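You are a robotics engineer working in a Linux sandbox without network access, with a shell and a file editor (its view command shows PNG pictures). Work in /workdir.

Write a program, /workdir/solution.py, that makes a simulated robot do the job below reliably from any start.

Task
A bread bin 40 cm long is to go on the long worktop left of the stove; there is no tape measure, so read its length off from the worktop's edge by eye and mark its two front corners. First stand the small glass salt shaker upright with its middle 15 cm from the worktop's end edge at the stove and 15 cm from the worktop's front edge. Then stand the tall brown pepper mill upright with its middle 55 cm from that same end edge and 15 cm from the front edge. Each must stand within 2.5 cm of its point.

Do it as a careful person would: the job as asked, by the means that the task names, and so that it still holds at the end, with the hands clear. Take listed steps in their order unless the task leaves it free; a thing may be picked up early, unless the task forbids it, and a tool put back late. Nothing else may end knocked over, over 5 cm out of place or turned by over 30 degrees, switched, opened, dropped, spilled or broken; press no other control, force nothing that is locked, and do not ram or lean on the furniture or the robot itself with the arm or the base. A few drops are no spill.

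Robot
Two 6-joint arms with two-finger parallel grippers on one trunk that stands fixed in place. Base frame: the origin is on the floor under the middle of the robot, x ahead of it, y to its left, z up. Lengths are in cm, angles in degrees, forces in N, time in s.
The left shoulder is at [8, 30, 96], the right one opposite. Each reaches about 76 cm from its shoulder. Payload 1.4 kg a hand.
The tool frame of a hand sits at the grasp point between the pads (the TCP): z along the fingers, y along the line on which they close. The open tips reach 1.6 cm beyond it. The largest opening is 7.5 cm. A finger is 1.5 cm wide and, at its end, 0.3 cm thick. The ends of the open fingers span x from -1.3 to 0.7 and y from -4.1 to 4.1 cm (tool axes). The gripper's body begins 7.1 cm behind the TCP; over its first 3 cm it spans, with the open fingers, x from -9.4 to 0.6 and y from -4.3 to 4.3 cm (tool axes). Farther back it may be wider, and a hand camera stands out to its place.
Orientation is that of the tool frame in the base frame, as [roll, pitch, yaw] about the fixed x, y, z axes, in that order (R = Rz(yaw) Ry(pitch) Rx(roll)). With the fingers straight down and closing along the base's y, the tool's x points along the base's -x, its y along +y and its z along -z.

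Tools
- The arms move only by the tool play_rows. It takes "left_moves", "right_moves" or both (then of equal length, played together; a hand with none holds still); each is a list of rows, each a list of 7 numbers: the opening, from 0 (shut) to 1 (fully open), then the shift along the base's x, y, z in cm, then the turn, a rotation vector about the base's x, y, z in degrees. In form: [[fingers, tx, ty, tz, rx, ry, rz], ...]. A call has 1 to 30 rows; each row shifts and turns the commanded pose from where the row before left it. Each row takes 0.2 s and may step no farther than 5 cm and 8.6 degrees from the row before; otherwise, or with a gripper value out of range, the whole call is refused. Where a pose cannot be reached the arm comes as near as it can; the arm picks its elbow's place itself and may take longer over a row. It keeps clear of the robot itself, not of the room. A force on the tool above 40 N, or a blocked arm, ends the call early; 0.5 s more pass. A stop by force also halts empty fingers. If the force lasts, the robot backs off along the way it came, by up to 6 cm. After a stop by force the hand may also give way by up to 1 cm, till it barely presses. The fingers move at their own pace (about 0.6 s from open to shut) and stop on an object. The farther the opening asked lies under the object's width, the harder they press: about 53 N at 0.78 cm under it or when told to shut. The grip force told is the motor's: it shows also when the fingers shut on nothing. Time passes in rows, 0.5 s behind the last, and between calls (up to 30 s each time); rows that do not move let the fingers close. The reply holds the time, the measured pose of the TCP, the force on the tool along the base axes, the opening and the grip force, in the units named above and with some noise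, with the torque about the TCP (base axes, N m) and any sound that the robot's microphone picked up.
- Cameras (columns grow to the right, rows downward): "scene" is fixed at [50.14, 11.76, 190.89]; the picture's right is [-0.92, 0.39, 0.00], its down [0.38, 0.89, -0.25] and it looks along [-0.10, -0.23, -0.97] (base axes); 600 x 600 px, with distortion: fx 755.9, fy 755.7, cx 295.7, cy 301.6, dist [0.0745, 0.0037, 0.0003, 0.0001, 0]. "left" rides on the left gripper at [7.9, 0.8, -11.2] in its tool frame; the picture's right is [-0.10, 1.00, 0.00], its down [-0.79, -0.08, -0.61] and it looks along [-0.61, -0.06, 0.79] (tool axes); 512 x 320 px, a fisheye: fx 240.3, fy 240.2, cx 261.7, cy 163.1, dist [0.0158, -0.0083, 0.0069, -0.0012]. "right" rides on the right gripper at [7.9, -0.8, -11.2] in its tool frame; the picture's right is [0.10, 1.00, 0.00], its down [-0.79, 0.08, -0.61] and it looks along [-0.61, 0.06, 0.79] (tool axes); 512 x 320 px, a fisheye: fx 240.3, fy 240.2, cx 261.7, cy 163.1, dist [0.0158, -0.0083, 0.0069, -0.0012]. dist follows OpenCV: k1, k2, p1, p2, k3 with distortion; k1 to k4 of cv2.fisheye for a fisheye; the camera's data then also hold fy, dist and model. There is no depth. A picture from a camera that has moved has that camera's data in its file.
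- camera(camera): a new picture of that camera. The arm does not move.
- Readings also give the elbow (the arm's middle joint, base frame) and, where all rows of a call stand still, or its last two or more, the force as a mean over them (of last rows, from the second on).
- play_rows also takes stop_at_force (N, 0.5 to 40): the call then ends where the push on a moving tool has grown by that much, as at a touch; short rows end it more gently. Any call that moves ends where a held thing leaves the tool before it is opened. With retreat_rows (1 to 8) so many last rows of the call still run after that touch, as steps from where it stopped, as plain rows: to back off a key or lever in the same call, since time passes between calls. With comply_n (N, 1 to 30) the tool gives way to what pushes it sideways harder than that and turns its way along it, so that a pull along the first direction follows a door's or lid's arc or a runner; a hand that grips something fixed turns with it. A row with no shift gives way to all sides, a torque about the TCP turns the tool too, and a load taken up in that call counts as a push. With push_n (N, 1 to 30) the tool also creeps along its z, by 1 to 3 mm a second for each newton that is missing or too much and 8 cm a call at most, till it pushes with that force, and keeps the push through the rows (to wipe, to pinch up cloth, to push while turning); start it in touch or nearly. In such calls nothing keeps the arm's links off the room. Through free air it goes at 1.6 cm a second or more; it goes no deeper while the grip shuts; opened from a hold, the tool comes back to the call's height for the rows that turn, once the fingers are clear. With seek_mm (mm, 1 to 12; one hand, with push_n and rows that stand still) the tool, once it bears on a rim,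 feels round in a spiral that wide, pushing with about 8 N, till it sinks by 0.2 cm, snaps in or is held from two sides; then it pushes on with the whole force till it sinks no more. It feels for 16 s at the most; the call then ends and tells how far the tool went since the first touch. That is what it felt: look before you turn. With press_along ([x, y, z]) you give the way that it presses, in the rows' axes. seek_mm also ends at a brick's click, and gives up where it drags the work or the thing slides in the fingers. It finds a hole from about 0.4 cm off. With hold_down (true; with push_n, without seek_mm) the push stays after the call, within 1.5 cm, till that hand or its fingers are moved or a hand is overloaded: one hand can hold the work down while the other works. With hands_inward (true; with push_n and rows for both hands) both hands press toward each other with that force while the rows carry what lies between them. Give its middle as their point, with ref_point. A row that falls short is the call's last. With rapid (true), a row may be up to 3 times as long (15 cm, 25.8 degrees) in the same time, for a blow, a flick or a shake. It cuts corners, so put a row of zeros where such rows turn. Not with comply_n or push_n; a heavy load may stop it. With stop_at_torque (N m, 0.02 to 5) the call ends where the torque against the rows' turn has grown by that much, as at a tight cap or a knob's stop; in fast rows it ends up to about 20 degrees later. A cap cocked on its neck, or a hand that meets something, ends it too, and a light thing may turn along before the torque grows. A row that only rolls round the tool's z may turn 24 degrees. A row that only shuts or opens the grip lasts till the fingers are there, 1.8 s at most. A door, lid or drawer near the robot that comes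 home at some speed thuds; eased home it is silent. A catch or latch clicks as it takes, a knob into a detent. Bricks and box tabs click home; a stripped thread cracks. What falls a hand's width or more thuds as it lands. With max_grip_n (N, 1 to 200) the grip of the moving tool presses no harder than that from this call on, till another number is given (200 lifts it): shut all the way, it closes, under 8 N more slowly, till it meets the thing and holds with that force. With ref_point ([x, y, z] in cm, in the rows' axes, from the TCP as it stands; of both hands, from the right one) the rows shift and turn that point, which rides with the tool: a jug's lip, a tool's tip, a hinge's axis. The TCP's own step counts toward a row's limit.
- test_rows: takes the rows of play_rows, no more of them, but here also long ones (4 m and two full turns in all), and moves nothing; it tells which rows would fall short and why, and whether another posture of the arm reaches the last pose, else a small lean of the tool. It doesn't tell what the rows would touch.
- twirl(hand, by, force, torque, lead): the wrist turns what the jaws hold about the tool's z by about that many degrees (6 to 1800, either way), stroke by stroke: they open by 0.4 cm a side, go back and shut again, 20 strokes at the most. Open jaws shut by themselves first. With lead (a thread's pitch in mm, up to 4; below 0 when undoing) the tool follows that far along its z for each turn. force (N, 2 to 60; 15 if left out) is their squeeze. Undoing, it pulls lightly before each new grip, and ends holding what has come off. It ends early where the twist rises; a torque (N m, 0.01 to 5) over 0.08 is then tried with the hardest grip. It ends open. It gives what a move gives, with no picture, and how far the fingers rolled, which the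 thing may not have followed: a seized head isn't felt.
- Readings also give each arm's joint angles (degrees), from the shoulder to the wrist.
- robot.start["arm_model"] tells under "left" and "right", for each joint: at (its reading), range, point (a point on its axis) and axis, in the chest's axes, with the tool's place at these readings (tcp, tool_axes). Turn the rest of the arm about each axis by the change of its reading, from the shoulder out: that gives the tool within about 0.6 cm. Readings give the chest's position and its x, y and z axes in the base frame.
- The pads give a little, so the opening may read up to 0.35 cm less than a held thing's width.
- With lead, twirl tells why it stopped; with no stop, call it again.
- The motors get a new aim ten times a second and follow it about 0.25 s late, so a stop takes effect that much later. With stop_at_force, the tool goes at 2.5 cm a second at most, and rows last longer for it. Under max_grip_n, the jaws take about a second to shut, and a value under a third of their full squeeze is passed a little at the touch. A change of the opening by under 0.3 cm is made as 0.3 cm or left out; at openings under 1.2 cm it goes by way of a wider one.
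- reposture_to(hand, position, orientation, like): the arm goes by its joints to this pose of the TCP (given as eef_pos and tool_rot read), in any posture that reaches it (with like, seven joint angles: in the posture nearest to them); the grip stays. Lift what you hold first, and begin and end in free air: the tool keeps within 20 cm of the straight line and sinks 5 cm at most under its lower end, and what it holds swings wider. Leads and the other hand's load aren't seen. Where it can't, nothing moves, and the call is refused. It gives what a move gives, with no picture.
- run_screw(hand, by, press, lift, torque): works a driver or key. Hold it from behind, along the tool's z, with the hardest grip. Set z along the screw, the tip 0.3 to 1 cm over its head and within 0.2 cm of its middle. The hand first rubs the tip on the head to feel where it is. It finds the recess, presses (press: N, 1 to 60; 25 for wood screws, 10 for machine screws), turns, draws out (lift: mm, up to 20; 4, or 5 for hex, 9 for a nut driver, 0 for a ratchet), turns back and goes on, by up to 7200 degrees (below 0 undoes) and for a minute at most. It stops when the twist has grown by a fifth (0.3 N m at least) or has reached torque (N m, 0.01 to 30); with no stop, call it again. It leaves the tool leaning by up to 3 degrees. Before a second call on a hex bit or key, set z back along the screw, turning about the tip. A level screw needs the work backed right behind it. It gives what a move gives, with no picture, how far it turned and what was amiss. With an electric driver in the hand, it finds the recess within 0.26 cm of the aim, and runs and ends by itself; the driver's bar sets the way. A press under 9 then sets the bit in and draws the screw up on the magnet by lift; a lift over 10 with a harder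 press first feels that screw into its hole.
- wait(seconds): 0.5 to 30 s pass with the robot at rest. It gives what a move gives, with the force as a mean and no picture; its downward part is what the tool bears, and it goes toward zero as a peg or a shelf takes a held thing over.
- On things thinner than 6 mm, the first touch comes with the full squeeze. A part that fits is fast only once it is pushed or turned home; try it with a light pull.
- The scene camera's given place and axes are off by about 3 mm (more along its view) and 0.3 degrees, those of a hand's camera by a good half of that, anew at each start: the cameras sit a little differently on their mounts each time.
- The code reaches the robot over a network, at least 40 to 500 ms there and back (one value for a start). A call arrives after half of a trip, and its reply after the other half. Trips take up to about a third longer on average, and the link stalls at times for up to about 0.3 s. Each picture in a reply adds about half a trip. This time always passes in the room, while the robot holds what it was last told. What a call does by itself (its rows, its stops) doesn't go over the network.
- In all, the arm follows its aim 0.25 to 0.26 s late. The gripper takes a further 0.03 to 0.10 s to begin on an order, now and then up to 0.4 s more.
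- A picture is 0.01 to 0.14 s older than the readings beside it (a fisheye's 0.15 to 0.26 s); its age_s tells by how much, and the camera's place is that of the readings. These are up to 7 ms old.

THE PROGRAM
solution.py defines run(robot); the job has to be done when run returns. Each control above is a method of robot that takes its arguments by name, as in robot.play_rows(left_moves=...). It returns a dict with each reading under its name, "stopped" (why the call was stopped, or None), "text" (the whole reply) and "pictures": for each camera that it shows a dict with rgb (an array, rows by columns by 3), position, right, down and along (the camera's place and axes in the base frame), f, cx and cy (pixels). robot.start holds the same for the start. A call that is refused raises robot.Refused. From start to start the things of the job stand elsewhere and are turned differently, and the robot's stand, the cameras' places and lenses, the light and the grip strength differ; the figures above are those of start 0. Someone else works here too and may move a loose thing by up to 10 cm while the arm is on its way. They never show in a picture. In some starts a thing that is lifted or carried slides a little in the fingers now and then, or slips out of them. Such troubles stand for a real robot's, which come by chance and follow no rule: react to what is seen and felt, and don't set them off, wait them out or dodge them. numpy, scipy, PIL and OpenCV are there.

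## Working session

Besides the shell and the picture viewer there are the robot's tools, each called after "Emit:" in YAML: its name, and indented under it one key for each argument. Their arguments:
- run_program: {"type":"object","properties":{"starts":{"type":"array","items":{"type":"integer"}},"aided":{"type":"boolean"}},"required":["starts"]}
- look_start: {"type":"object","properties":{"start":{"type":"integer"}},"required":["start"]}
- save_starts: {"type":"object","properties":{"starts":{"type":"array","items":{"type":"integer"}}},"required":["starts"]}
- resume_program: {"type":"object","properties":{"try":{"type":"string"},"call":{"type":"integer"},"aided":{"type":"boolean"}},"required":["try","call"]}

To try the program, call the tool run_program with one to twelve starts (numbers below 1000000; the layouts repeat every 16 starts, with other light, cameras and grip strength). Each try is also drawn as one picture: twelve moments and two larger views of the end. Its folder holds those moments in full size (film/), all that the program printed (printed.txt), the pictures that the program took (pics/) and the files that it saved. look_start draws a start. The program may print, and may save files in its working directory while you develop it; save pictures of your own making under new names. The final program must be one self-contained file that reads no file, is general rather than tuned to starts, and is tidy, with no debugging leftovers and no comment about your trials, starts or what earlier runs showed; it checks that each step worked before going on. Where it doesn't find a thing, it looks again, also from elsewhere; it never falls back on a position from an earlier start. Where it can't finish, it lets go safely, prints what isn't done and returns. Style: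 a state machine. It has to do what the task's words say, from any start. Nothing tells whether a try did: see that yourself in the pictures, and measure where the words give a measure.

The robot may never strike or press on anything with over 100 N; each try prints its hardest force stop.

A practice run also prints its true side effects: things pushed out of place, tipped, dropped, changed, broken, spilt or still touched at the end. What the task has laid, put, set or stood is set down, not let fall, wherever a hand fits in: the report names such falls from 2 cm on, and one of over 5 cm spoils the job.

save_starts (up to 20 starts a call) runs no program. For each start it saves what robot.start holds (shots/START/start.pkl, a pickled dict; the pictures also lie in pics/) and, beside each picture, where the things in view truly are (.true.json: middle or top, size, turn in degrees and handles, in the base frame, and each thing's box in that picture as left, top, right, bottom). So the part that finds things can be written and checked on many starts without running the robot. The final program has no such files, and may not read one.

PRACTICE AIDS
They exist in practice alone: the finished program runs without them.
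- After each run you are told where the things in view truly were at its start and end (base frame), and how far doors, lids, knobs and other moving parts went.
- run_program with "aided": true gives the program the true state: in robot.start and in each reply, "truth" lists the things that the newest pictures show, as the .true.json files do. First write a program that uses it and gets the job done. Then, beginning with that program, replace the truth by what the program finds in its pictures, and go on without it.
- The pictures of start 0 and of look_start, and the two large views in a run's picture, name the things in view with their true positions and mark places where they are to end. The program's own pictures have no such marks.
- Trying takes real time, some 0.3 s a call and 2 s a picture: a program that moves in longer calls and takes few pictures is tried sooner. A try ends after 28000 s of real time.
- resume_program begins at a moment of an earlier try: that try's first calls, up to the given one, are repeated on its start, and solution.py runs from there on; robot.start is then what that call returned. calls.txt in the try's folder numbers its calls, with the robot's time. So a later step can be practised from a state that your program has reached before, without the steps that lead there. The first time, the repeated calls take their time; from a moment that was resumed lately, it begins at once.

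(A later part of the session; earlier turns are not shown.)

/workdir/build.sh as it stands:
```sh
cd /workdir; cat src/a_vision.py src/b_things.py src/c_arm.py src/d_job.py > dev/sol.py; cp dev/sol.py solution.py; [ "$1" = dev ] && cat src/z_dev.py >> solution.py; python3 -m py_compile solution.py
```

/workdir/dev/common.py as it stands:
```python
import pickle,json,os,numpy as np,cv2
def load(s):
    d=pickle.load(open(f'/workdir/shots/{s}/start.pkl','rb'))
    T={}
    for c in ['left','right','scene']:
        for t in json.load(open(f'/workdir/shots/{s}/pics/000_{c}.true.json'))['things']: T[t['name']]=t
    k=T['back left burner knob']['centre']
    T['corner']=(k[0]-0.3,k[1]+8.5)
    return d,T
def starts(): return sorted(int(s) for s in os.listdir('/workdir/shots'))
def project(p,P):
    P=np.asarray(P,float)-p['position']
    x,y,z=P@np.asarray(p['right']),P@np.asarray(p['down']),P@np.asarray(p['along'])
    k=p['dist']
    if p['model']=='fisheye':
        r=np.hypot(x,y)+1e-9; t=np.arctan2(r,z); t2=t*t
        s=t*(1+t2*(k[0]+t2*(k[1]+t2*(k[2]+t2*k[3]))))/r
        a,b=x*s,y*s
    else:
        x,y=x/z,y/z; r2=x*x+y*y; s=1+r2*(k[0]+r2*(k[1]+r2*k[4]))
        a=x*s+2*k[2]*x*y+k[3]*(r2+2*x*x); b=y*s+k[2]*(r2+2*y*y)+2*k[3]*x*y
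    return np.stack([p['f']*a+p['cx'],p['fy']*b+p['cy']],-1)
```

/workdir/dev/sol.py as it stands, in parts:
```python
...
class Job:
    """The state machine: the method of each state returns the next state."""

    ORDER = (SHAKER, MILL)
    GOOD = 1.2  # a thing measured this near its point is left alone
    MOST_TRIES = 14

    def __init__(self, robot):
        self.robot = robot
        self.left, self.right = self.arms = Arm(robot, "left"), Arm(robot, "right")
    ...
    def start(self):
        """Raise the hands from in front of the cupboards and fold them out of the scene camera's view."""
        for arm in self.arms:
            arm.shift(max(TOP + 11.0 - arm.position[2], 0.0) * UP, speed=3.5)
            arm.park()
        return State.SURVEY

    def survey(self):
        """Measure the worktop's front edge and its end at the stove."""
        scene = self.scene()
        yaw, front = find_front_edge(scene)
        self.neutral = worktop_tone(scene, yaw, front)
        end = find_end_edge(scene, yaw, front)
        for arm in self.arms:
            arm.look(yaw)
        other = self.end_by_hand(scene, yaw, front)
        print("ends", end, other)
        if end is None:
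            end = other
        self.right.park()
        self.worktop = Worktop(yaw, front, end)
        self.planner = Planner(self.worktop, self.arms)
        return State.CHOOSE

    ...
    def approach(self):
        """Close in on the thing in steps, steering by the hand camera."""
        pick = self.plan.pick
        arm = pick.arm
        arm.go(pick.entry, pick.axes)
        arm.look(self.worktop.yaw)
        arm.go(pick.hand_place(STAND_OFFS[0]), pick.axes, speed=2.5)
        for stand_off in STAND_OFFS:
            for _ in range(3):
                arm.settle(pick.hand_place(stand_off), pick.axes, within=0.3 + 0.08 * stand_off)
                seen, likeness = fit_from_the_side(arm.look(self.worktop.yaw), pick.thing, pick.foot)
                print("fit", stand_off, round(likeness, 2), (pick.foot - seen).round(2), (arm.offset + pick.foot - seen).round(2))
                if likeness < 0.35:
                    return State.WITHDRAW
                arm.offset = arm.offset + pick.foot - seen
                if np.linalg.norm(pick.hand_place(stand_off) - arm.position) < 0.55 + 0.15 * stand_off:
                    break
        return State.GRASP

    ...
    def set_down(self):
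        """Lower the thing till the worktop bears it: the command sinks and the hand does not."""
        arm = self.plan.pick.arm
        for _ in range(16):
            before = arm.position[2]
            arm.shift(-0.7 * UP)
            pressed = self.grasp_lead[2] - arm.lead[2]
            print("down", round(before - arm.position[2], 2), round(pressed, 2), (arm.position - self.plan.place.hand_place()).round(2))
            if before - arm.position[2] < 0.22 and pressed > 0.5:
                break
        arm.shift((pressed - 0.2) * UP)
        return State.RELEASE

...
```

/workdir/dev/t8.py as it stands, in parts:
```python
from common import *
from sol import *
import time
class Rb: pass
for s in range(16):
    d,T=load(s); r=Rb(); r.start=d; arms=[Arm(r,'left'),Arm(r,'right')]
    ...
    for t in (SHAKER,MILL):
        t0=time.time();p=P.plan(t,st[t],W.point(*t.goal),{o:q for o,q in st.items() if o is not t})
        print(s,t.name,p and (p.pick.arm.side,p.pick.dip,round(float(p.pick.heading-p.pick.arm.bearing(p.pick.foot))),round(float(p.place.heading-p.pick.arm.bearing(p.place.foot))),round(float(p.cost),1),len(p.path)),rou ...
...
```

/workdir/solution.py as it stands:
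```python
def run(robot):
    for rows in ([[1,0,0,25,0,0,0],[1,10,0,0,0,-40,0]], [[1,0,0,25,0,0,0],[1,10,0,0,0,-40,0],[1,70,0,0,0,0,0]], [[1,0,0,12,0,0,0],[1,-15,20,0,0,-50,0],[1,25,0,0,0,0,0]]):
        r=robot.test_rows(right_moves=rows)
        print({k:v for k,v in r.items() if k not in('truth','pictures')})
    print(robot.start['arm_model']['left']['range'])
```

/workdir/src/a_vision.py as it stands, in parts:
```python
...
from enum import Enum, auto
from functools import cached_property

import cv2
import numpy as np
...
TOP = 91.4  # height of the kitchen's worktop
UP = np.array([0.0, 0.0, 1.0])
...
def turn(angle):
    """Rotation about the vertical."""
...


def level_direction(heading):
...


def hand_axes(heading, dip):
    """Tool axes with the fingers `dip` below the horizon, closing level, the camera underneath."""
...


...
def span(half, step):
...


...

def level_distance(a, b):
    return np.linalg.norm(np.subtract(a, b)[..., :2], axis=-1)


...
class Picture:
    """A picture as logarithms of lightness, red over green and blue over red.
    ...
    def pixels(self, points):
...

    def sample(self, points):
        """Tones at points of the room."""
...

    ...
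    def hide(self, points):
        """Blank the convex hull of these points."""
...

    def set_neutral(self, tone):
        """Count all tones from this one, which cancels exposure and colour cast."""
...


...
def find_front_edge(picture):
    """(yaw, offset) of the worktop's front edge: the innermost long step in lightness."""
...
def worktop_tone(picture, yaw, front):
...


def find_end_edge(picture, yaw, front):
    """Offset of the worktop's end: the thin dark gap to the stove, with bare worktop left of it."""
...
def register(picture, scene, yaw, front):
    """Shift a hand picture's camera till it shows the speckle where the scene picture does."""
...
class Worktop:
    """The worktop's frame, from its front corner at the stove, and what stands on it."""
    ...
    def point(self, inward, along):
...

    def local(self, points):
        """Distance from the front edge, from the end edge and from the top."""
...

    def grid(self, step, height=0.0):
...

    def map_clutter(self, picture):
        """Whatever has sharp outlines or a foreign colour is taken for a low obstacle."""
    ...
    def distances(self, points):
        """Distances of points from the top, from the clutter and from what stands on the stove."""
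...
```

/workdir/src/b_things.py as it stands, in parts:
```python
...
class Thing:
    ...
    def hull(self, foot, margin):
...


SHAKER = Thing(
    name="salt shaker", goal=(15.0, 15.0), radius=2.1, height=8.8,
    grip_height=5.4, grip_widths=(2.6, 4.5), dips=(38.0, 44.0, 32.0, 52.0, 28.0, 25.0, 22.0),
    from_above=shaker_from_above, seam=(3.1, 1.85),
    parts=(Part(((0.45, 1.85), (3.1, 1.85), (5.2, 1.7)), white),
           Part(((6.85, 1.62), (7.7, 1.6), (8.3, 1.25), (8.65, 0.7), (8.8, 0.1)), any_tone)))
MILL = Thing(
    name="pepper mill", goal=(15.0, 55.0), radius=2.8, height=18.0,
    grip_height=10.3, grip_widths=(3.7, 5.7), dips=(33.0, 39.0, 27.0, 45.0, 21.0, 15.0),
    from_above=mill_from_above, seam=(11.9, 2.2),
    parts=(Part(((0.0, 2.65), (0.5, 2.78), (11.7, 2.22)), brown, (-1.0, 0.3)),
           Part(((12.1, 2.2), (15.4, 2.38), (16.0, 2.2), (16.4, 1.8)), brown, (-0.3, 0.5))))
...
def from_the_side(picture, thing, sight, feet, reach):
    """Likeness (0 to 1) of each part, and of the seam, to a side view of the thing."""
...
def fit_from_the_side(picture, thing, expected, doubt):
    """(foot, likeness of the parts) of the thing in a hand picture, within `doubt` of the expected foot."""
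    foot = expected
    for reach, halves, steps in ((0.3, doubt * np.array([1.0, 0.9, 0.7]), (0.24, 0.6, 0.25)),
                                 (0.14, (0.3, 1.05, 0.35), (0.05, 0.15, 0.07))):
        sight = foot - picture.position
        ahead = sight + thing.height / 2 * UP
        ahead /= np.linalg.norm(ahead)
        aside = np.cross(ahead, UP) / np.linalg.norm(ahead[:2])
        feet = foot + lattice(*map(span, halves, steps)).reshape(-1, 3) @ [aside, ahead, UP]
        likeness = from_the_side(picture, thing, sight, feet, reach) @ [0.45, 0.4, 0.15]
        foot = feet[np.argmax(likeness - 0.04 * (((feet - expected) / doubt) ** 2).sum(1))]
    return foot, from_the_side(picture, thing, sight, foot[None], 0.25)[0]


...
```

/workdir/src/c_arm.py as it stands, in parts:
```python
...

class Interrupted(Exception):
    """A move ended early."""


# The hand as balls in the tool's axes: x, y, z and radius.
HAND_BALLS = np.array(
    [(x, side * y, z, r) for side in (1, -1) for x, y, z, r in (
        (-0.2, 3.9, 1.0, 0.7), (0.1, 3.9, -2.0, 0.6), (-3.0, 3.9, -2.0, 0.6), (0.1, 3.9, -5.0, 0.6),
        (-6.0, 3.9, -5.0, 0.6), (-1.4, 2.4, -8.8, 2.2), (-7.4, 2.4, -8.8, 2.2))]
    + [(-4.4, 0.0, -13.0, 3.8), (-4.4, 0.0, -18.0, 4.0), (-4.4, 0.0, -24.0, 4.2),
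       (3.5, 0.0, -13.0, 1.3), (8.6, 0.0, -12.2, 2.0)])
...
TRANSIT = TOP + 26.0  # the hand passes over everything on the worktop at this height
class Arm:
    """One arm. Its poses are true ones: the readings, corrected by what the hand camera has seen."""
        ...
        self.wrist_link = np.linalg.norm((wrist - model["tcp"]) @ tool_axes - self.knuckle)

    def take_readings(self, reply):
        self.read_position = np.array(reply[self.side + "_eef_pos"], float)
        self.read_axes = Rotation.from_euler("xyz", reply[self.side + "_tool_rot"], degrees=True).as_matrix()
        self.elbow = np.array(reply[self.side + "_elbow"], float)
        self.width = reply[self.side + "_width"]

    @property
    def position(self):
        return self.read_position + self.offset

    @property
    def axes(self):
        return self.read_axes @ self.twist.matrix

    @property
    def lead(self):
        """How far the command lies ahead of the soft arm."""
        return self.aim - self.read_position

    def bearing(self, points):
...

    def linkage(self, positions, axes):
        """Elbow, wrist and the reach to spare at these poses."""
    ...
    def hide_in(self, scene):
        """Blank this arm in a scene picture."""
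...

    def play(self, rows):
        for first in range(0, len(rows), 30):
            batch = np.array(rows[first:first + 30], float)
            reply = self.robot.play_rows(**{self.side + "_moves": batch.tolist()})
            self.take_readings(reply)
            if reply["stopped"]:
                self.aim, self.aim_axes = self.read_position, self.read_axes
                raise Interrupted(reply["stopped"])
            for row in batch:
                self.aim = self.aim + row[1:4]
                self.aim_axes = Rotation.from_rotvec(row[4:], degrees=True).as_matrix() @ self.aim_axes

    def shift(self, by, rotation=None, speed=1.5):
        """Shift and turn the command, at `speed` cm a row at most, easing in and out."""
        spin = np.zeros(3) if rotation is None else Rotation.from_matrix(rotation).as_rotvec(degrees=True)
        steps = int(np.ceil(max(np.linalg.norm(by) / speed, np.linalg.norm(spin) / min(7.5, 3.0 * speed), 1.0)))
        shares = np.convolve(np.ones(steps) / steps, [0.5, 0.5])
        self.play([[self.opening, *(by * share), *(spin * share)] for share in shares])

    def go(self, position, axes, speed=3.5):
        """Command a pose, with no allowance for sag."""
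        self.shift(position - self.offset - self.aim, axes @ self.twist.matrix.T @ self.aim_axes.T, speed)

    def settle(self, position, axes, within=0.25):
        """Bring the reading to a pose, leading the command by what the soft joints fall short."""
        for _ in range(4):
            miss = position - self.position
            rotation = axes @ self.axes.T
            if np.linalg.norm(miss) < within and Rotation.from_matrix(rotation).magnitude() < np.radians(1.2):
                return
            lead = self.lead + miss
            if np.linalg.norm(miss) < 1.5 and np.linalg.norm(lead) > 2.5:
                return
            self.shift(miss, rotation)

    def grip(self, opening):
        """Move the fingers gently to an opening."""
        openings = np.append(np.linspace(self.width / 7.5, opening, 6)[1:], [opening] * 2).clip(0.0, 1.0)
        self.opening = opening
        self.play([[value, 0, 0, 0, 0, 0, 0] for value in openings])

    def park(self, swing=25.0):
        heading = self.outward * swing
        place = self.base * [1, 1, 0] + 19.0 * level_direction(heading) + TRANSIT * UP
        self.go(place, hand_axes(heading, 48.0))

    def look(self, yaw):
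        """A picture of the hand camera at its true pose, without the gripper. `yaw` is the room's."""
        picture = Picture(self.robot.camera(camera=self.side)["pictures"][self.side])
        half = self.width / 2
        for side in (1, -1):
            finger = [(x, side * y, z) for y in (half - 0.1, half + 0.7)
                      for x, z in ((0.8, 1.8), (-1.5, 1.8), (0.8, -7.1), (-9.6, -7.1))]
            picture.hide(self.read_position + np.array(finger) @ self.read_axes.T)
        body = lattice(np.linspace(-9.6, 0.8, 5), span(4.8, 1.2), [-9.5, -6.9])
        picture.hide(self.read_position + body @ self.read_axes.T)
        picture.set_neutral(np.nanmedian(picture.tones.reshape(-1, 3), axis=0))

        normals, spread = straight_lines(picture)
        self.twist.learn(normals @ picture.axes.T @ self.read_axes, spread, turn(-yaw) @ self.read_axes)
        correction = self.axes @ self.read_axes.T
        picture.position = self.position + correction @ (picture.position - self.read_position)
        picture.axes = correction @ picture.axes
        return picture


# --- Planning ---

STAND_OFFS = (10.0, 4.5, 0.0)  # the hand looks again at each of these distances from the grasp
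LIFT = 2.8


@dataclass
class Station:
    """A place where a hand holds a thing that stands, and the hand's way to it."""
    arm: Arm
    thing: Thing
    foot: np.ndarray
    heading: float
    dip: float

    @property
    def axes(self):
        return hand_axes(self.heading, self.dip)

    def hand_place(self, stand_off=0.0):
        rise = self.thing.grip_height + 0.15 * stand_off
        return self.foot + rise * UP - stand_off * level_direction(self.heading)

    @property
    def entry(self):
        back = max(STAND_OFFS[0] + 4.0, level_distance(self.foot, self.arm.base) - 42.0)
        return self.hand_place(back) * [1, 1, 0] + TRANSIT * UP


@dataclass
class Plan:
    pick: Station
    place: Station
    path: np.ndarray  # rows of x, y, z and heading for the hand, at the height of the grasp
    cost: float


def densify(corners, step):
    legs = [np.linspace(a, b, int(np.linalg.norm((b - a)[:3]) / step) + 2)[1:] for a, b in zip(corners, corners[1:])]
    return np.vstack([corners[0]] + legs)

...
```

```bash
cd /workdir && python3 - <<'EOF'
s=open('src/b_things.py').read()
s=s.replace("seam=(11.9, 2.2)","seam=(12.05, 2.2)")
s=s.replace('''    return foot, from_the_side(picture, thing, sight, foot[None], 0.25)[0]
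''','''    return np.prod(from_the_side(picture, thing, sight, foot[None], 0.25)[0] ** [0.4, 0.35, 0.25]), foot
''').replace('"""(foot, likeness of the parts) of the thing in a hand picture','"""(likeness, foot) of the upright thing in a hand picture')
open('src/b_things.py','w').write(s)

s=open('src/c_arm.py').read()
s=s.replace('''class Interrupted(Exception):
    """A move ended early."""
''','''class Interrupted(Exception):
    """A move ended early."""

    def __init__(self, arm, reason):
        super().__init__(reason)
        self.arm = arm
''')
i=s.index("    def play(self, rows):"); j=s.index("    def grip(self")
s=s[:i]+'''    def play(self, rows):
        for first in range(0, len(rows), 30):
            batch = np.array(rows[first:first + 30], float)
            try:
                reply = self.robot.play_rows(**{self.side + "_moves": batch.tolist()})
            except self.robot.Refused as refusal:
                raise Interrupted(self, str(refusal)) from refusal
            self.take_readings(reply)
            self.aim = self.aim + batch[:, 1:4].sum(0)
            for spin in batch[:, 4:]:
                self.aim_axes = Rotation.from_rotvec(spin, degrees=True).as_matrix() @ self.aim_axes
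            if reply["stopped"] or "out of reach" in reply["text"]:
                self.aim, self.aim_axes = self.read_position, self.read_axes
            if reply["stopped"]:
                raise Interrupted(self, reply["stopped"])

    def step_to(self, position, axes):
        """The shift and the turn that take the command to a pose, with no allowance for sag."""
        spin = Rotation.from_matrix(axes @ self.twist.matrix.T @ self.aim_axes.T).as_rotvec(degrees=True)
        return position - self.offset - self.aim, spin

    def reaches(self, way, axes):
        rows = [np.concatenate([[1.0], *self.step_to(way[0], axes)]).tolist()]
        rows += [[1.0, *step.tolist(), 0.0, 0.0, 0.0] for step in np.diff(way, axis=0)]
        return "fall short" not in self.robot.test_rows(**{self.side + "_moves": rows})["text"]

    def shift(self, by, spin=np.zeros(3), speed=1.5):
        """Shift and turn the command, at `speed` cm a row at most, easing in and out."""
        steps = int(np.ceil(max(np.linalg.norm(by) / speed, np.linalg.norm(spin) / min(7.5, 3.0 * speed), 1.0)))
        shares = np.convolve(np.ones(steps) / steps, [0.5, 0.5])
        self.play([[self.opening, *(by * share), *(spin * share)] for share in shares])

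    def go(self, position, axes, speed=3.5):
        self.shift(*self.step_to(position, axes), speed)

    def settle(self, position, axes, within):
        """Bring the reading to a pose, leading the command by what the soft joints fall short."""
        for attempt in range(4):
            miss = position - self.position
            spin = Rotation.from_matrix(axes @ self.axes.T).as_rotvec(degrees=True)
            there = np.linalg.norm(miss) < within and np.linalg.norm(spin) < 1.5
            if there or (attempt and np.linalg.norm(self.lead + miss) > 3.0):
                return
            self.shift(miss, spin)

    def way_out(self, position, heading):
        """Back and up from between the things, then to where the hand passes over everything."""
        ahead = level_direction(heading)
        clear = position + np.interp(position[2] - TOP, [15.0, 21.0], [7.0, 0.0]) * (UP - ahead)
        back = max(level_distance(clear, self.base) - 42.0, 0.0)
        return [position, clear, at_height(clear - back * ahead, TRANSIT)]

'''+s[j:]
s=s.replace('''        place = self.base * [1, 1, 0] + 19.0 * level_direction(heading) + TRANSIT * UP
        self.go(place, hand_axes(heading, 48.0))''','''        self.go(at_height(self.base + 19.0 * level_direction(heading), TRANSIT), hand_axes(heading, 48.0))''')
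s=s.replace('''    @property
    def lead(self):''','''    @property
    def heading(self):
        return np.degrees(np.arctan2(-self.axes[0, 1], self.axes[1, 1]))

    @property
    def lead(self):''')
i=s.index("# --- Planning ---")
s=s[:i]+'''# --- Planning ---

STAND_OFFS = (12.0, 8.0, 4.0, 0.0)  # the hand looks again at each of these distances from the grasp
LIFT = 2.5


@dataclass
class Station:
    """A place where a hand takes up or stands a thing."""
    arm: Arm
    thing: Thing
    foot: np.ndarray
    heading: float
    dip: float
    picking: bool

    @property
    def axes(self):
        return hand_axes(self.heading, self.dip)

    def hand_place(self, stand_off=0.0):
        grip = self.thing.grip_height
        height = np.interp(stand_off, STAND_OFFS[::-1], [grip, grip + 0.6, grip + 2.8, self.thing.height + 4.5])
        return self.foot + height * UP - stand_off * level_direction(self.heading)

    @property
    def way(self):
        """The way of the empty hand to or from this station, from its high end down."""
        if not self.picking:
            return self.arm.way_out(self.hand_place(), self.heading)[::-1]
        back = max(STAND_OFFS[0], level_distance(self.foot, self.arm.base) - 42.0)
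        return [at_height(self.hand_place(back), TRANSIT)] + [self.hand_place(s) for s in STAND_OFFS]

    def kinship(self, other):
        """1 for the same station, falling to 0 for unlike ones."""
        apart = np.array([(self.heading - other.heading) / 12.0, (self.dip - other.dip) / 6.0,
                          level_distance(self.foot, other.foot) / 3.0])
        return (self.arm is other.arm and self.picking == other.picking) * np.exp(-apart @ apart)


@dataclass
class Plan:
    pick: Station
    place: Station
    path: np.ndarray  # rows of x, y, z and heading for the hand, at the height of the grasp
    cost: float


def densify(corners, step):
    legs = [np.linspace(a, b, int(np.linalg.norm((b - a)[:3]) / step) + 2)[1:] for a, b in zip(corners, corners[1:])]
    return np.vstack([corners[0]] + legs)


class Planner:
    """Chooses the arm, the hand's direction and a way that keep clear of everything."""

    UNSAFE = 100.0

    def __init__(self, worktop, arms):
        self.worktop, self.arms = worktop, arms
        self.setbacks = []  # (penalty, station) for stations that did not work

    def cost(self, arm, positions, axes, standing, load=None):
        """Penalty for what comes close on these poses; from UNSAFE on they are not to be taken."""
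        elbow, wrist, spare = arm.linkage(positions, axes)
        centres = [positions[:, None] + HAND_BALLS[:, :3] @ np.swapaxes(axes, -1, -2),
                   np.linspace(elbow, wrist, 6, axis=1)]
        radii = [HAND_BALLS[:, 3], np.full(6, 3.8)]
        top = (self.worktop.distances(centres[0])[0] - radii[0]).min()
        if load:
            centres.append(positions[:, None] + np.outer([load.radius - load.grip_height, 0.0], UP))
            radii.append([load.radius] * 2)
        centres, radii = np.concatenate(centres, axis=1), np.concatenate(radii)
        clutter, stove = ((d - radii).min() for d in self.worktop.distances(centres)[1:])
        tall = min([(np.hypot((level_distance(centres, foot) - thing.radius).clip(0),
                              (centres[..., 2] - TOP - thing.height).clip(0)) - radii).min()
                    for thing, foot in standing.items()], default=np.inf)
        total = 0.0
        for gap, least, ample, weight in ((spare.min(), 0.3, 3.0, 2.0), (top, 0.3, 2.5, 2.0), (tall, 0.4, 4.0, 2.0),
                                          (stove, 0.0, 4.0, 1.0), (clutter, -np.inf, 2.5, 1.0)):
            total += weight * max(ample - gap, 0.0) ** 2 + self.UNSAFE * (gap < least)
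        return total

    def best_station(self, arm, thing, foot, dip, picking, standing):
        options = []
        for skew in span(52.5, 7.5):
            station = Station(arm, thing, foot, arm.bearing(foot) + skew, dip, picking)
            cost = self.cost(arm, densify(station.way, 1.5), station.axes, standing) + (skew / 20.0) ** 2
            options.append((cost + sum(penalty * station.kinship(s) for penalty, s in self.setbacks), station))
        return min(options, key=lambda option: option[0])

    def best_path(self, pick, place, standing):
        arm = pick.arm
        first, last = (np.append(s.hand_place(), s.heading - arm.bearing(s.foot)) for s in (pick, place))
        routes = [[first, last]]
        for share, heading, distance in product((0.15, 0.5, 0.85), range(0, 360, 45), (6.0, 13.0)):
            via = first + share * (last - first) + np.append(distance * level_direction(heading), 0.0)
            if self.worktop.local(via[:3])[0] > 6.0:
                routes.append([first, via, last])
        options = []
        for route in routes:
            path = densify(route, 1.5)
            path[:, 3] += arm.bearing(path[:, :3])
            cost = self.cost(arm, path[:, :3] + LIFT * UP, hand_axes(path[:, 3], pick.dip), standing, pick.thing)
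            options.append((cost + 0.1 * len(path) + 0.3 * len(route), path))
        return min(options, key=lambda option: option[0])

    def cheapest(self, thing, goal, standing):
        """The best plan by which one arm takes the thing to the goal, or None."""
        foot = standing[thing]
        others = {other: place for other, place in standing.items() if other is not thing}
        best = None
        for arm, (rank, dip) in product(self.arms, enumerate(thing.dips)):
            bound = best.cost if best else self.UNSAFE
            pick_cost, pick = self.best_station(arm, thing, foot, dip, True, others)
            place_cost, place = self.best_station(arm, thing, goal, dip, False, others)
            cost = 0.4 * rank + pick_cost + place_cost + 0.05 * level_distance(foot, arm.base)
            if cost < bound:
                path_cost, path = self.best_path(pick, place, others)
                if cost + path_cost < bound:
                    best = Plan(pick, place, path, cost + path_cost)
        return best

    def plan(self, thing, goal, standing):
        """The best plan that the robot finds within its reach, or None."""
        for _ in range(12):
            plan = self.cheapest(thing, goal, standing)
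            if plan is None:
                break
            beyond = [s for s in (plan.pick, plan.place) if not s.arm.reaches(s.way, s.axes)]
            if not beyond:
                return plan
            self.setbacks += [(self.UNSAFE, station) for station in beyond]
        return None

    def detour(self, thing, goal, standing):
        """A plan that stands one of the things on a free spot, after which `thing` can go to its goal."""
        spots = [self.worktop.point(*spot) for spot in product((10.0, 19.0), (27.0, 35.0, 43.0, 67.0))]
        moves = sorted(product(standing, spots), key=lambda move: level_distance(standing[move[0]], move[1]))
        for mover, spot in moves:
            if level_distance(standing[mover], spot) > 4.0 and self.cheapest(thing, goal, {**standing, mover: spot}):
                plan = self.plan(mover, spot, standing)
                if plan:
                    return plan
        return None
'''
open('src/c_arm.py','w').write(s)
s=open('src/a_vision.py').read()
s=s.replace('from functools import cached_property\n','from functools import cached_property\nfrom itertools import product\n')
s=s.replace('''def level_distance(a, b):''','''def at_height(point, z):
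    return np.array([point[0], point[1], z])


def level_distance(a, b):''')
open('src/a_vision.py','w').write(s)
EOF
cat > src/d_job.py <<'EOF'


# --- The job ---

class State(Enum):
    START = auto()
    SURVEY = auto()
    LOCATE = auto()
    CHOOSE = auto()
    SEARCH = auto()
    APPROACH = auto()
    GRASP = auto()
    CARRY = auto()
    SET_DOWN = auto()
    RELEASE = auto()
    WITHDRAW = auto()
    REPORT = auto()
    END = auto()


class Job:
    """The state machine: the method of each state returns the next state."""

    ORDER = (SHAKER, MILL)
    GOOD, FAIR = 1.3, 2.0  # measured distances from its point: to be aimed for, and to be left alone at last
    SEEN_FROM_ABOVE, SEEN_FROM_THE_SIDE = 0.4, 0.42
    MOST_TRIES, MOST_SEARCHES, MOST_STOPS = 20, 4, 12

    def __init__(self, robot):
        self.robot = robot
        self.left, self.right = self.arms = Arm(robot, "left"), Arm(robot, "right")
        self.arm = self.right  # the arm at work
        self.neutral = self.worktop = self.planner = None
        self.standing, self.last_seen = {}, {}
        self.not_there = []  # (thing, foot) where a hand camera did not find it
        self.tolerance = {thing: self.GOOD for thing in self.ORDER}
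        self.wanted = self.plan = None
        self.grasp_lead = self.grasp_width = None
        self.tries = self.searches = self.stops = 0

    def run(self):
        state = State.START
        while state is not State.END:
            try:
                state = getattr(self, state.name.lower())()
            except Interrupted as stop:
                print(f"{state.name} was interrupted: {stop}")
                self.arm = stop.arm
                state = self.after_stop(state)

    def after_stop(self, state):
        self.stops += 1
        if state is State.CARRY and self.holds():
            return State.SET_DOWN
        if state in (State.GRASP, State.CARRY, State.SET_DOWN):
            return State.RELEASE
        if state is State.APPROACH:
            self.planner.setbacks.append((40.0, self.plan.pick))
        if self.stops > self.MOST_STOPS and state in (State.RELEASE, State.WITHDRAW):
            return State.REPORT
        return State.RELEASE if state is State.RELEASE else State.WITHDRAW

    # Looking

    def scene(self):
        picture = Picture(self.robot.camera(camera="scene")["pictures"]["scene"])
        for arm in self.arms:
            arm.hide_in(picture)
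        if self.neutral is not None:
            picture.set_neutral(self.neutral)
        return picture

    def scenes(self):
        """Scene pictures with the parked arms swung this way and that."""
        yield self.scene()
        for swing in (70.0, -10.0):
            for arm in self.arms:
                arm.park(swing)
            yield self.scene()

    def park_arms(self):
        for arm in self.arms:
            if level_distance(arm.position, arm.parking_place()) > 3.0:
                arm.park()

    def trust(self, thing, foot):
        """How far a sighting fits what is known: the last place of the thing, and looks that were in vain."""
        near = thing not in self.last_seen or level_distance(foot, self.last_seen[thing]) < 13.0
        in_vain = sum(other is thing and level_distance(foot, place) < 2.0 for other, place in self.not_there)
        return (1.0 if near else 0.7) * 0.6 ** in_vain

    def sightings(self, scene, least):
        found = {}
        for thing in (MILL, SHAKER):
            likeness, foot = max(((likeness * self.trust(thing, foot), foot)
                                  for likeness, foot in sightings_from_above(scene, self.worktop, thing)),
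                                 key=lambda sighting: sighting[0])
            if likeness > least:
                found[thing] = foot
                scene.hide(thing.hull(foot, 0.15))
        return found

    def anything_moved(self, things):
        found = self.sightings(self.scene(), 0.75)
        return any(level_distance(found[thing], self.standing[thing]) > 2.0 for thing in things if thing in found)

    def miss(self, thing):
        return level_distance(self.standing[thing], self.worktop.point(*thing.goal))

    def holds(self):
        narrowest, widest = self.plan.pick.thing.grip_widths
        return narrowest < self.arm.width < widest

    # The states

    def start(self):
        """Raise the hands from in front of the cupboards and fold them out of the scene camera's view."""
        for arm in self.arms:
            arm.shift(max(TOP + 11.0 - arm.position[2], 0.0) * UP, speed=3.5)
            arm.park()
        return State.SURVEY

    def survey(self):
        """Measure the worktop's front edge and its end at the stove."""
        for scene in self.scenes():
            edge = find_front_edge(scene)
            if edge is None:
                continue
            yaw, front = edge
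            for arm in self.arms:
                arm.look(yaw)
            end = find_end_edge(scene, yaw, front)
            if end is None:
                end = self.end_edge_by_hand(scene, yaw, front)
            if end is not None:
                self.neutral = worktop_tone(scene, yaw, front)
                self.worktop = Worktop(yaw, front, end)
                self.planner = Planner(self.worktop, self.arms)
                return State.LOCATE
        return State.REPORT

    def end_edge_by_hand(self, scene, yaw, front):
        """Look for the end edge with the right hand's camera, tied to the scene picture by the speckle."""
        arm, end = self.right, None
        arm.park()
        for along in (-22.0, -34.0, -10.0):
            arm.go(turn(yaw) @ [min(front + 2.0, 38.0), along, TOP + 17.0], hand_axes(yaw, 66.0))
            picture = arm.look(yaw)
            end = find_end_edge(picture, yaw, front) if register(picture, scene, yaw, front) else None
            if end is not None:
                break
        arm.park()
        return end

    def locate(self):
        """Measure where the two things stand, and what else is on the worktop."""
        self.park_arms()
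        self.standing = {}
        for scene in self.scenes():
            self.standing = self.sightings(scene, self.SEEN_FROM_ABOVE) | self.standing
            for thing, foot in self.standing.items():
                scene.hide(thing.hull(foot, 1.2))
            if len(self.standing) == len(self.ORDER):
                break
        self.worktop.map_clutter(scene)
        self.park_arms()
        return State.CHOOSE

    def choose(self):
        """Plan for the first thing that is not on its point."""
        self.last_seen |= self.standing
        for self.wanted in self.ORDER:
            if self.wanted not in self.standing:
                return State.SEARCH
        for thing in self.ORDER:
            if self.miss(thing) < self.tolerance[thing]:
                self.tolerance[thing] = self.FAIR
                continue
            self.tries += 1
            if self.tries > self.MOST_TRIES or self.stops > self.MOST_STOPS:
                break
            goal = self.worktop.point(*thing.goal)
            self.plan = (self.planner.plan(thing, goal, self.standing)
                         or self.planner.detour(thing, goal, self.standing))
            if self.plan is None:
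                break
            self.arm = self.plan.pick.arm
            return State.APPROACH
        return State.REPORT

    def search(self):
        """Look along the worktop with the hand cameras for a thing that the scene camera does not show."""
        self.searches += 1
        if self.searches > self.MOST_SEARCHES:
            return State.REPORT
        thing, yaw, scene = self.wanted, self.worktop.yaw, self.scene()
        cells = self.worktop.grid(6.0)[1:7, 1:].reshape(-1, 3)
        for arm, swing in product(self.arms, (-35.0, 10.0)):
            arm.offset = np.zeros(3)
            arm.park(swing, reach=24.0, dip=55.0)
            picture = arm.look(yaw)
            register(picture, scene, yaw, self.worktop.front)
            arm.park()
            in_view = np.isfinite(picture.sample(cells + 4.0 * UP)[:, 0]) & (level_distance(cells, picture.position) < 55.0)
            fits = [fit_from_the_side(picture, thing, cell, 3.6) for cell in cells[in_view]]
            fits = [(likeness * self.trust(thing, foot), foot) for likeness, foot in fits]
            likeness, foot = max(fits, key=lambda fit: fit[0], default=(0.0, None))
            if likeness > 0.48:
                sight = foot - picture.position
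                self.standing[thing] = picture.position + sight * (TOP - picture.position[2]) / sight[2]
                return State.CHOOSE
        return State.LOCATE

    def approach(self):
        """Close in on the thing in steps, steering by the hand camera."""
        arm, pick = self.arm, self.plan.pick
        arm.offset = np.zeros(3)
        arm.go(pick.way[0], pick.axes)
        arm.look(self.worktop.yaw)
        if self.anything_moved(self.standing):
            return State.WITHDRAW
        arm.go(pick.hand_place(STAND_OFFS[0]), pick.axes, speed=2.5)
        doubt = 4.0
        for stand_off in STAND_OFFS:
            for _ in range(4):
                arm.settle(pick.hand_place(stand_off), pick.axes, within=0.3 + 0.08 * stand_off)
                likeness, seen = fit_from_the_side(arm.look(self.worktop.yaw), pick.thing, pick.foot, doubt)
                offset = arm.offset + pick.foot - seen
                if likeness < self.SEEN_FROM_THE_SIDE or np.linalg.norm(offset) > 5.0:
                    self.not_there.append((pick.thing, pick.foot))
                    self.planner.setbacks.append((10.0, pick))
                    return State.WITHDRAW
                arm.offset, doubt = offset, 2.0
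                if np.linalg.norm(pick.hand_place(stand_off) - arm.position) < 0.65 + 0.2 * stand_off:
                    break
        aside, ahead, above = np.abs((pick.hand_place() - arm.position) @ turn(pick.heading - 90.0))
        if aside > 0.9 or ahead > 0.9 or above > 1.5:
            self.planner.setbacks.append((20.0, pick))
            return State.WITHDRAW
        return State.GRASP

    def grasp(self):
        """Shut the fingers; go on if they hold the thing and its way is still as planned."""
        self.arm.grip(0.0)
        self.grasp_lead, self.grasp_width = self.arm.lead, self.arm.width
        others = [thing for thing in self.standing if thing is not self.plan.pick.thing]
        return State.CARRY if self.holds() and not self.anything_moved(others) else State.RELEASE

    def carry(self):
        """Lift the thing a little and take it to its place, leg by leg. If it slides, stand it down there."""
        arm, path, thing = self.arm, self.plan.path, self.plan.pick.thing
        height = arm.position[2] + LIFT
        for _ in range(4):
            if height - arm.position[2] > 0.7:
                arm.shift((height - arm.position[2]) * UP, speed=1.0)
        for first in range(0, len(path) - 1, 4):
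            if abs(arm.width - self.grasp_width) > 0.11:
                return State.SET_DOWN if self.holds() else State.RELEASE
            leg = np.diff(path[first:first + 5], axis=0)
            leg[0, 2] += np.clip(height - arm.position[2], -1.0, 1.0)
            self.last_seen[thing] = at_height(path[first], TOP)
            arm.play([[0.0, *step[:3], 0.0, 0.0, step[3]] for step in leg])
        self.tolerance[thing] = min(self.tolerance[thing] + 0.2, self.FAIR)
        return State.SET_DOWN

    def set_down(self):
        """Lower the thing till the worktop bears it: the command sinks and the hand does not."""
        arm = self.arm
        for _ in range(16):
            before = arm.position[2]
            arm.shift(-0.7 * UP)
            pressed = self.grasp_lead[2] - arm.lead[2]
            if before - arm.position[2] < 0.22 and pressed > 0.5:
                arm.shift((pressed - 0.2) * UP)
                break
        return State.RELEASE

    def release(self):
        self.arm.grip(1.0)
        return State.WITHDRAW

    def withdraw(self):
        """Draw the open hand back, raise it and park it."""
        arm = self.arm
        here, clear, high = arm.way_out(arm.position, arm.heading)
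        arm.shift(clear - here)
        arm.go(high, hand_axes(arm.heading, 40.0))
        arm.park()
        if self.worktop is None:
            return State.START if self.stops <= self.MOST_STOPS else State.REPORT
        return State.LOCATE

    def report(self):
        if self.worktop is None:
            print("Not done: the worktop's corner at the stove could not be measured; nothing was moved.")
            return State.END
        for thing in self.ORDER:
            if thing not in self.standing:
                print(f"Not done: the {thing.name} was not found standing on the worktop.")
            else:
                verdict = "Done" if self.miss(thing) < self.FAIR else "Not done"
                print(f"{verdict}: the {thing.name} stands {self.miss(thing):.1f} cm from its point.")
        return State.END


def run(robot):
    Job(robot).run()
EOF
python3 - <<'EOF'
s=open('/workdir/src/c_arm.py').read()
s=s.replace('''    def park(self, swing=25.0):
        heading = self.outward * swing
        self.go(at_height(self.base + 19.0 * level_direction(heading), TRANSIT), hand_axes(heading, 48.0))''','''    def parking_place(self, swing=25.0, reach=19.0):
        return at_height(self.base + reach * level_direction(self.outward * swing), TRANSIT)

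    def park(self, swing=25.0, reach=19.0, dip=48.0):
        self.go(self.parking_place(swing, reach), hand_axes(self.outward * swing, dip))''')
open('/workdir/src/c_arm.py','w').write(s)
EOF
cat > src/z_dev.py <<'EOF'


# ---- development harness ----
import pickle as _pk, time as _time, traceback as _tb, builtins as _bi
_LOG = []
_FITS = []
_F = open("trace.txt", "w")
def _t(*a): _bi.print(len(_LOG), *a, file=_F, flush=True)
def print(*a): _t(*a); _bi.print(str(a[0])[:110])
def _r(v): return np.round(v, 2).tolist()
class _Spy:
    def __init__(s, r): s._r = r; s.start = r.start; s.Refused = r.Refused; s.T = {}; s.t = 0; s.see(r.start)
    def see(s, r):
        for t in r.get("truth", []) or []:
            if t["name"] in ("salt shaker", "pepper mill"):
                old = s.T.get(t["name"])
                if old is None or np.linalg.norm(np.subtract(old["centre"], t["centre"])) > .25:
                    _t("   TRUTH", s.t, t["name"], t["centre"], t["tilt"])
                    s.T[t["name"]] = t
    def __getattr__(s, name):
        f = getattr(s._r, name)
        def call(**kw):
            r = f(**kw); s.t = r.get("t", s.t)
            _LOG.append((name, kw, r)); s.see(r)
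            ex = [l for l in r["text"].splitlines() if not l.startswith(("t:", "left_", "right_", "chest", "right joints allow", "left joints allow", "taken", "every row", "stops so far"))]
            if ex: _t("   TEXT", s.t, str(ex)[:260])
            return r
        return call
_fit = fit_from_the_side
def fit_from_the_side(picture, thing, expected, doubt):
    out = _fit(picture, thing, expected, doubt)
    if doubt != 3.6 or out[0] > .42:
        _t("  fit", round(out[0], 2), _r(expected - out[1]))
        _FITS.append(dict(lens=picture.lens, position=picture.position, axes=picture.axes, hidden=np.packbits(np.isnan(picture.tones[..., 0])), name=thing.name, expected=expected, doubt=doubt, out=out[::-1], call=len(_LOG)))
    return out
_sf = sightings_from_above
def sightings_from_above(picture, worktop, thing):
    out = _sf(picture, worktop, thing)
    _t("  above", thing.name, [(round(float(l), 2), _r(f[:2])) for l, f in out if l > .3])
    return out
_SEQ = []
def _wrap(name):
    f = getattr(Job, name)
    def g(self):
        _t(name.upper()); _SEQ.append(name[:3])
        out = f(self); a = self.arm
        if name == "survey" and self.worktop: _t("  worktop", _r([self.worktop.yaw, self.worktop.front, self.worktop.end]))
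        if name == "choose":
            _t("  off", {t.name: _r((p - self.worktop.point(*t.goal))[:2]) for t, p in self.standing.items()})
            p = self.plan
            if out is State.APPROACH: _t("  plan", p.pick.thing.name, a.side, _r([p.pick.dip, p.pick.heading, p.place.heading, p.cost, len(p.path)]), _r(p.place.foot))
        if name in ("approach", "grasp", "carry", "set_down"):
            st = self.plan.pick if name in ("approach", "grasp") else self.plan.place
            _t("  width", a.width, "lead", _r(a.lead), "miss", _r(a.position - st.hand_place()), "offset", _r(a.offset), "twist", _r(Rotation.from_matrix(a.twist.matrix).as_rotvec(degrees=True)))
        return out
    setattr(Job, name, g)
for _s in State:
    if _s is not State.END: _wrap(_s.name.lower())
_run = run
def run(robot):
    try:
        _run(_Spy(robot))
    except Exception:
        _bi.print(_tb.format_exc())
    _bi.print(" ".join(_SEQ).replace("loc cho app gra car set rel wit", "FULL"))
    _pk.dump(dict(log=_LOG, fits=_FITS), open("log.pkl", "wb"))
EOF
sh build.sh dev; cd dev; sed -i 's/p=P.plan(t,st\[t\],W.point(\*t.goal),{o:q for o,q in st.items() if o is not t})/p=P.cheapest(t,W.point(*t.goal),st)/; /if s==0/d' t8.py; python3 t8.py | paste - -
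```

```text
0 salt shaker ('right', 38.0, 0, 0, 5.5, 20) 0.4	0 pepper mill ('left', 27.0, 0, 0, 5.3, 8) 0.3
1 salt shaker ('right', 38.0, 0, 0, 5.1, 16) 0.4	1 pepper mill ('left', 33.0, 0, 0, 3.6, 6) 0.3
2 salt shaker ('right', 38.0, 0, 0, 3.7, 8) 0.4	2 pepper mill ('left', 33.0, 0, 0, 3.7, 9) 0.5
3 salt shaker None 0.3	3 pepper mill ('left', 33.0, 0, 0, 4.2, 7) 0.3
4 salt shaker ('right', 32.0, 0, -8, 5.7, 11) 0.9	4 pepper mill ('left', 27.0, 0, 0, 5.5, 11) 0.8
5 salt shaker ('right', 32.0, 22, 0, 9.9, 18) 1.0	5 pepper mill ('left', 33.0, 0, 0, 23.4, 10) 0.8
6 salt shaker ('left', 38.0, 0, 0, 18.0, 23) 0.3	6 pepper mill ('left', 33.0, 0, 0, 3.6, 6) 0.3
7 salt shaker ('right', 38.0, 0, 0, 3.9, 6) 0.4	7 pepper mill ('left', 33.0, 0, 0, 3.6, 6) 0.4
8 salt shaker ('right', 38.0, 0, 0, 4.7, 12) 0.4	8 pepper mill ('left', 33.0, 0, 0, 4.2, 7) 0.4
9 salt shaker ('right', 38.0, 0, 0, 4.0, 8) 0.8	9 pepper mill ('left', 33.0, 0, 0, 4.5, 11) 0.4
10 salt shaker ('right', 38.0, 0, 0, 4.3, 9) 0.5	10 pepper mill ('left', 33.0, 0, 0, 6.5, 11) 0.6
11 salt shaker ('right', 38.0, 0, 0, 4.5, 13) 0.5	11 pepper mill ('left', 33.0, 0, 0, 4.0, 7) 0.4
12 salt shaker ('right', 38.0, 0, 0, 4.3, 14) 0.4	12 pepper mill ('left', 27.0, -15, 0, 6.5, 15) 0.4
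13 salt shaker ('right', 38.0, 0, 0, 4.6, 13) 0.7	13 pepper mill ('left', 33.0, 0, 0, 4.3, 7) 0.6
14 salt shaker ('right', 38.0, -8, 0, 7.8, 16) 0.6	14 pepper mill ('left', 33.0, 0, 0, 4.5, 12) 0.5
15 salt shaker ('right', 38.0, 0, 0, 4.6, 13) 0.6	15 pepper mill ('left', 33.0, 0, 0, 4.0, 7) 0.4
```

```bash
cd /workdir/dev && cat > t11.py <<'EOF'
from common import *
from sol import *
import sys
class Rb: pass
s=int(sys.argv[1]); t=(SHAKER,MILL)[int(sys.argv[2])]
d,T=load(s); r=Rb(); r.start=d; arms=[Arm(r,'left'),Arm(r,'right')]
pic=Picture(d['pictures']['scene'])
for a in arms: a.hide_in(pic); a.twist.matrix=Rotation.from_rotvec([0,-4,0],degrees=True).as_matrix()
yaw,f=find_front_edge(pic); pic.set_neutral(worktop_tone(pic,yaw,f))
W=Worktop(0,*T['corner']); st={t:np.array([*T[t.name]['centre'][:2],TOP]) for t in (SHAKER,MILL)}; print(T['corner'],st.values())
for u,ft in st.items(): pic.hide(u.hull(ft,1.2))
W.map_clutter(pic); P=Planner(W,arms); oth={o:q for o,q in st.items() if o is not t}
for a in arms:
  for dip in t.dips:
    c,p=P.best_station(a,t,st[t],dip,True,oth); c2,p2=P.best_station(a,t,W.point(*t.goal),dip,False,oth)
    way=np.array(p.way); sp=a.linkage(way,p.axes)[2]
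    cen=way[:,None]+HAND_BALLS[:,:3]@p.axes.T; ds=[(x-HAND_BALLS[:,3]).min(1).round(1) for x in W.distances(cen)]
    print(a.side,dip,round(c,1),round(c2,1),round(p.heading),'spare',sp.round(1),'top',ds[0][-1],'clut',ds[1][-2:])
EOF
python3 t11.py 3 0; python3 t11.py 5 1
```

```text
(40.0, -43.0) dict_values([array([71.3, -9.3, 91.4]), array([62.8, 14.2, 91.4])])
left 38.0 499.1 477.5 -31 spare [  3.8  -3.4  -4.6  -7.4 -11. ] top 4.1 clut [1.5 0.2]
left 44.0 649.2 625.1 -31 spare [  1.4  -5.9  -7.1  -9.9 -13.5] top 4.1 clut [1.5 0.2]
left 32.0 377.8 358.6 -31 spare [ 6.2 -0.9 -2.1 -5.  -8.6] top 2.6 clut [1.5 0.2]
left 52.0 894.2 866.7 -31 spare [ -1.6  -9.3 -10.5 -13.3 -16.8] top 4.0 clut [1.5 0.1]
left 28.0 314.2 296.6 -31 spare [ 7.9  0.8 -0.6 -3.5 -7.1] top 1.5 clut [1.5 0.3]
left 25.0 276.9 260.4 -31 spare [ 9.1  2.   0.6 -2.4 -6.1] top 0.8 clut [1.5 0.3]
left 22.0 348.1 332.7 -31 spare [10.4  3.2  1.7 -1.4 -5. ] top -0.0 clut [1.5 0.3]
right 38.0 199.3 0.0 18 spare [ 3.8  3.1  2.4 -0.3 -3.8] top 4.1 clut [-0.3  0.6]
right 44.0 279.2 5.0 18 spare [ 1.4  0.6 -0.2 -2.8 -6.2] top 4.1 clut [-0.4  0.6]
right 32.0 145.5 0.0 18 spare [ 6.2  5.7  4.9  2.2 -1.3] top 2.6 clut [-0.3  0.6]
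right 52.0 427.7 141.7 18 spare [-1.6 -2.8 -3.6 -6.2 -9.6] top 4.0 clut [-0.4  0.6]
right 28.0 125.2 1.9 18 spare [7.9 7.3 6.5 3.7 0.2] top 1.5 clut [-0.2  0.6]
right 25.0 18.8 6.0 25 spare [8.6 8.2 7.4 4.6 1.1] top 0.8 clut [0.1 0.9]
right 22.0 119.4 112.5 25 spare [9.8 9.5 8.5 5.7 2.2] top -0.0 clut [0.2 0.9]
(30.0, -33.0) dict_values([array([54. , -3.5, 91.4]), array([49.9, 28.6, 91.4])])
left 33.0 0.0 0.0 -2 spare [10.  13.3 20.  19.3 16.9] top 7.7 clut [4.3 4.1]
left 39.0 0.0 0.0 -2 spare [ 7.9 11.1 17.5 16.8 14.4] top 9.1 clut [4.2 4. ]
left 27.0 0.0 0.0 -2 spare [12.3 15.7 22.5 21.8 19.5] top 6.2 clut [4.4 4.2]
left 45.0 0.0 0.0 -2 spare [ 5.8  9.  15.1 14.3 11.8] top 9.0 clut [4.1 3.9]
left 21.0 0.0 0.0 -2 spare [14.7 18.1 25.  24.4 22. ] top 4.6 clut [4.5 4.3]
left 15.0 0.0 0.0 -2 spare [17.2 20.5 27.6 26.9 24.5] top 3.2 clut [4.6 4.4]
right 33.0 339.5 124.5 53 spare [ 5.8 -4.1 -2.  -4.6 -7.9] top 7.7 clut [4.5 5.8]
right 39.0 459.3 172.0 53 spare [  3.4  -6.7  -4.5  -7.  -10.4] top 9.1 clut [4.4 6. ]
right 27.0 247.4 2.4 53 spare [ 8.3 -1.6  0.4 -2.2 -5.6] top 6.2 clut [4.6 5.6]
right 45.0 607.2 246.0 53 spare [  1.   -9.2  -7.1  -9.6 -12.9] top 9.0 clut [4.3 6.1]
right 21.0 181.1 0.0 53 spare [10.8  0.9  2.8  0.1 -3.4] top 4.6 clut [4.7 5.2]
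right 15.0 137.6 0.0 53 spare [13.4  3.4  5.   2.2 -1.3] top 3.2 clut [4.8 4.6]
```

```bash
cd /workdir/dev && cat >> t11.py <<'EOF'
a=arms[int(sys.argv[3])]; dip=float(sys.argv[4])
c,p=P.best_station(a,t,st[t],dip,True,oth); c2,p2=P.best_station(a,t,W.point(*t.goal),dip,False,oth)
c,path=P.best_path(p,p2,oth); print('path',c,path.round(1)[::3]); print(a.linkage(path[:,:3]+LIFT*UP,hand_axes(path[:,3],dip))[2].round(1))
G=W.grid(W.CELL,2.75); im=cv2.remap(pic.lens['rgb'],pic.pixels(G),None,cv2.INTER_CUBIC); im[W.clutter_distance==0,1]=255
for q in path: l=W.local(q[:3])/W.CELL; im[int(l[0]),int(l[1])]=(255,0,0)
cv2.imwrite(f'c{s}.png',cv2.resize(im[::-1,::-1],None,fx=2,fy=2)[...,::-1])
EOF
python3 t11.py 3 0 1 25 | tail -12; python3 t11.py 5 1 0 33 | tail -6; python3 -c "
import cv2,numpy as np; cv2.imwrite('m0.png',np.hstack([cv2.imread('c3.png'),cv2.imread('c5.png')]))"
```

```text
right 28.0 125.2 1.9 18 spare [7.9 7.3 6.5 3.7 0.2] top 1.5 clut [-0.2  0.6]
right 25.0 18.8 6.0 25 spare [8.6 8.2 7.4 4.6 1.1] top 0.8 clut [0.1 0.9]
right 22.0 119.4 112.5 25 spare [9.8 9.5 8.5 5.7 2.2] top -0.0 clut [0.2 0.9]
path 118.0332791522938 [[ 71.3  -9.3  96.8  25.1]
 [ 67.3  -8.4  96.8  26.2]
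 [ 64.   -9.2  96.8  25.7]
 [ 62.  -13.2  96.8  21.3]
 [ 60.1 -17.3  96.8  16.6]
 [ 58.2 -21.3  96.8  11.6]
 [ 56.3 -25.3  96.8   6.2]]
[ 0.3  1.4  2.5  3.6  4.7  5.7  6.7  7.7  8.6  9.5 10.4 11.3 12.1 12.9
 13.7 14.5 15.2 15.9 16.5 17.2 17.8]
right 15.0 137.6 0.0 53 spare [13.4  3.4  5.   2.2 -1.3] top 3.2 clut [4.8 4.6]
path 21.24778912002042 [[ 49.9  28.6 101.7  -1.8]
 [ 45.9  28.  101.7  -2.9]
 [ 43.6  26.2 101.7  -5.8]
 [ 45.   22.  101.7 -11.6]]
[15.2 16.1 17.  17.8 18.7 19.5 19.1 18.8 18.3 17.9]
```

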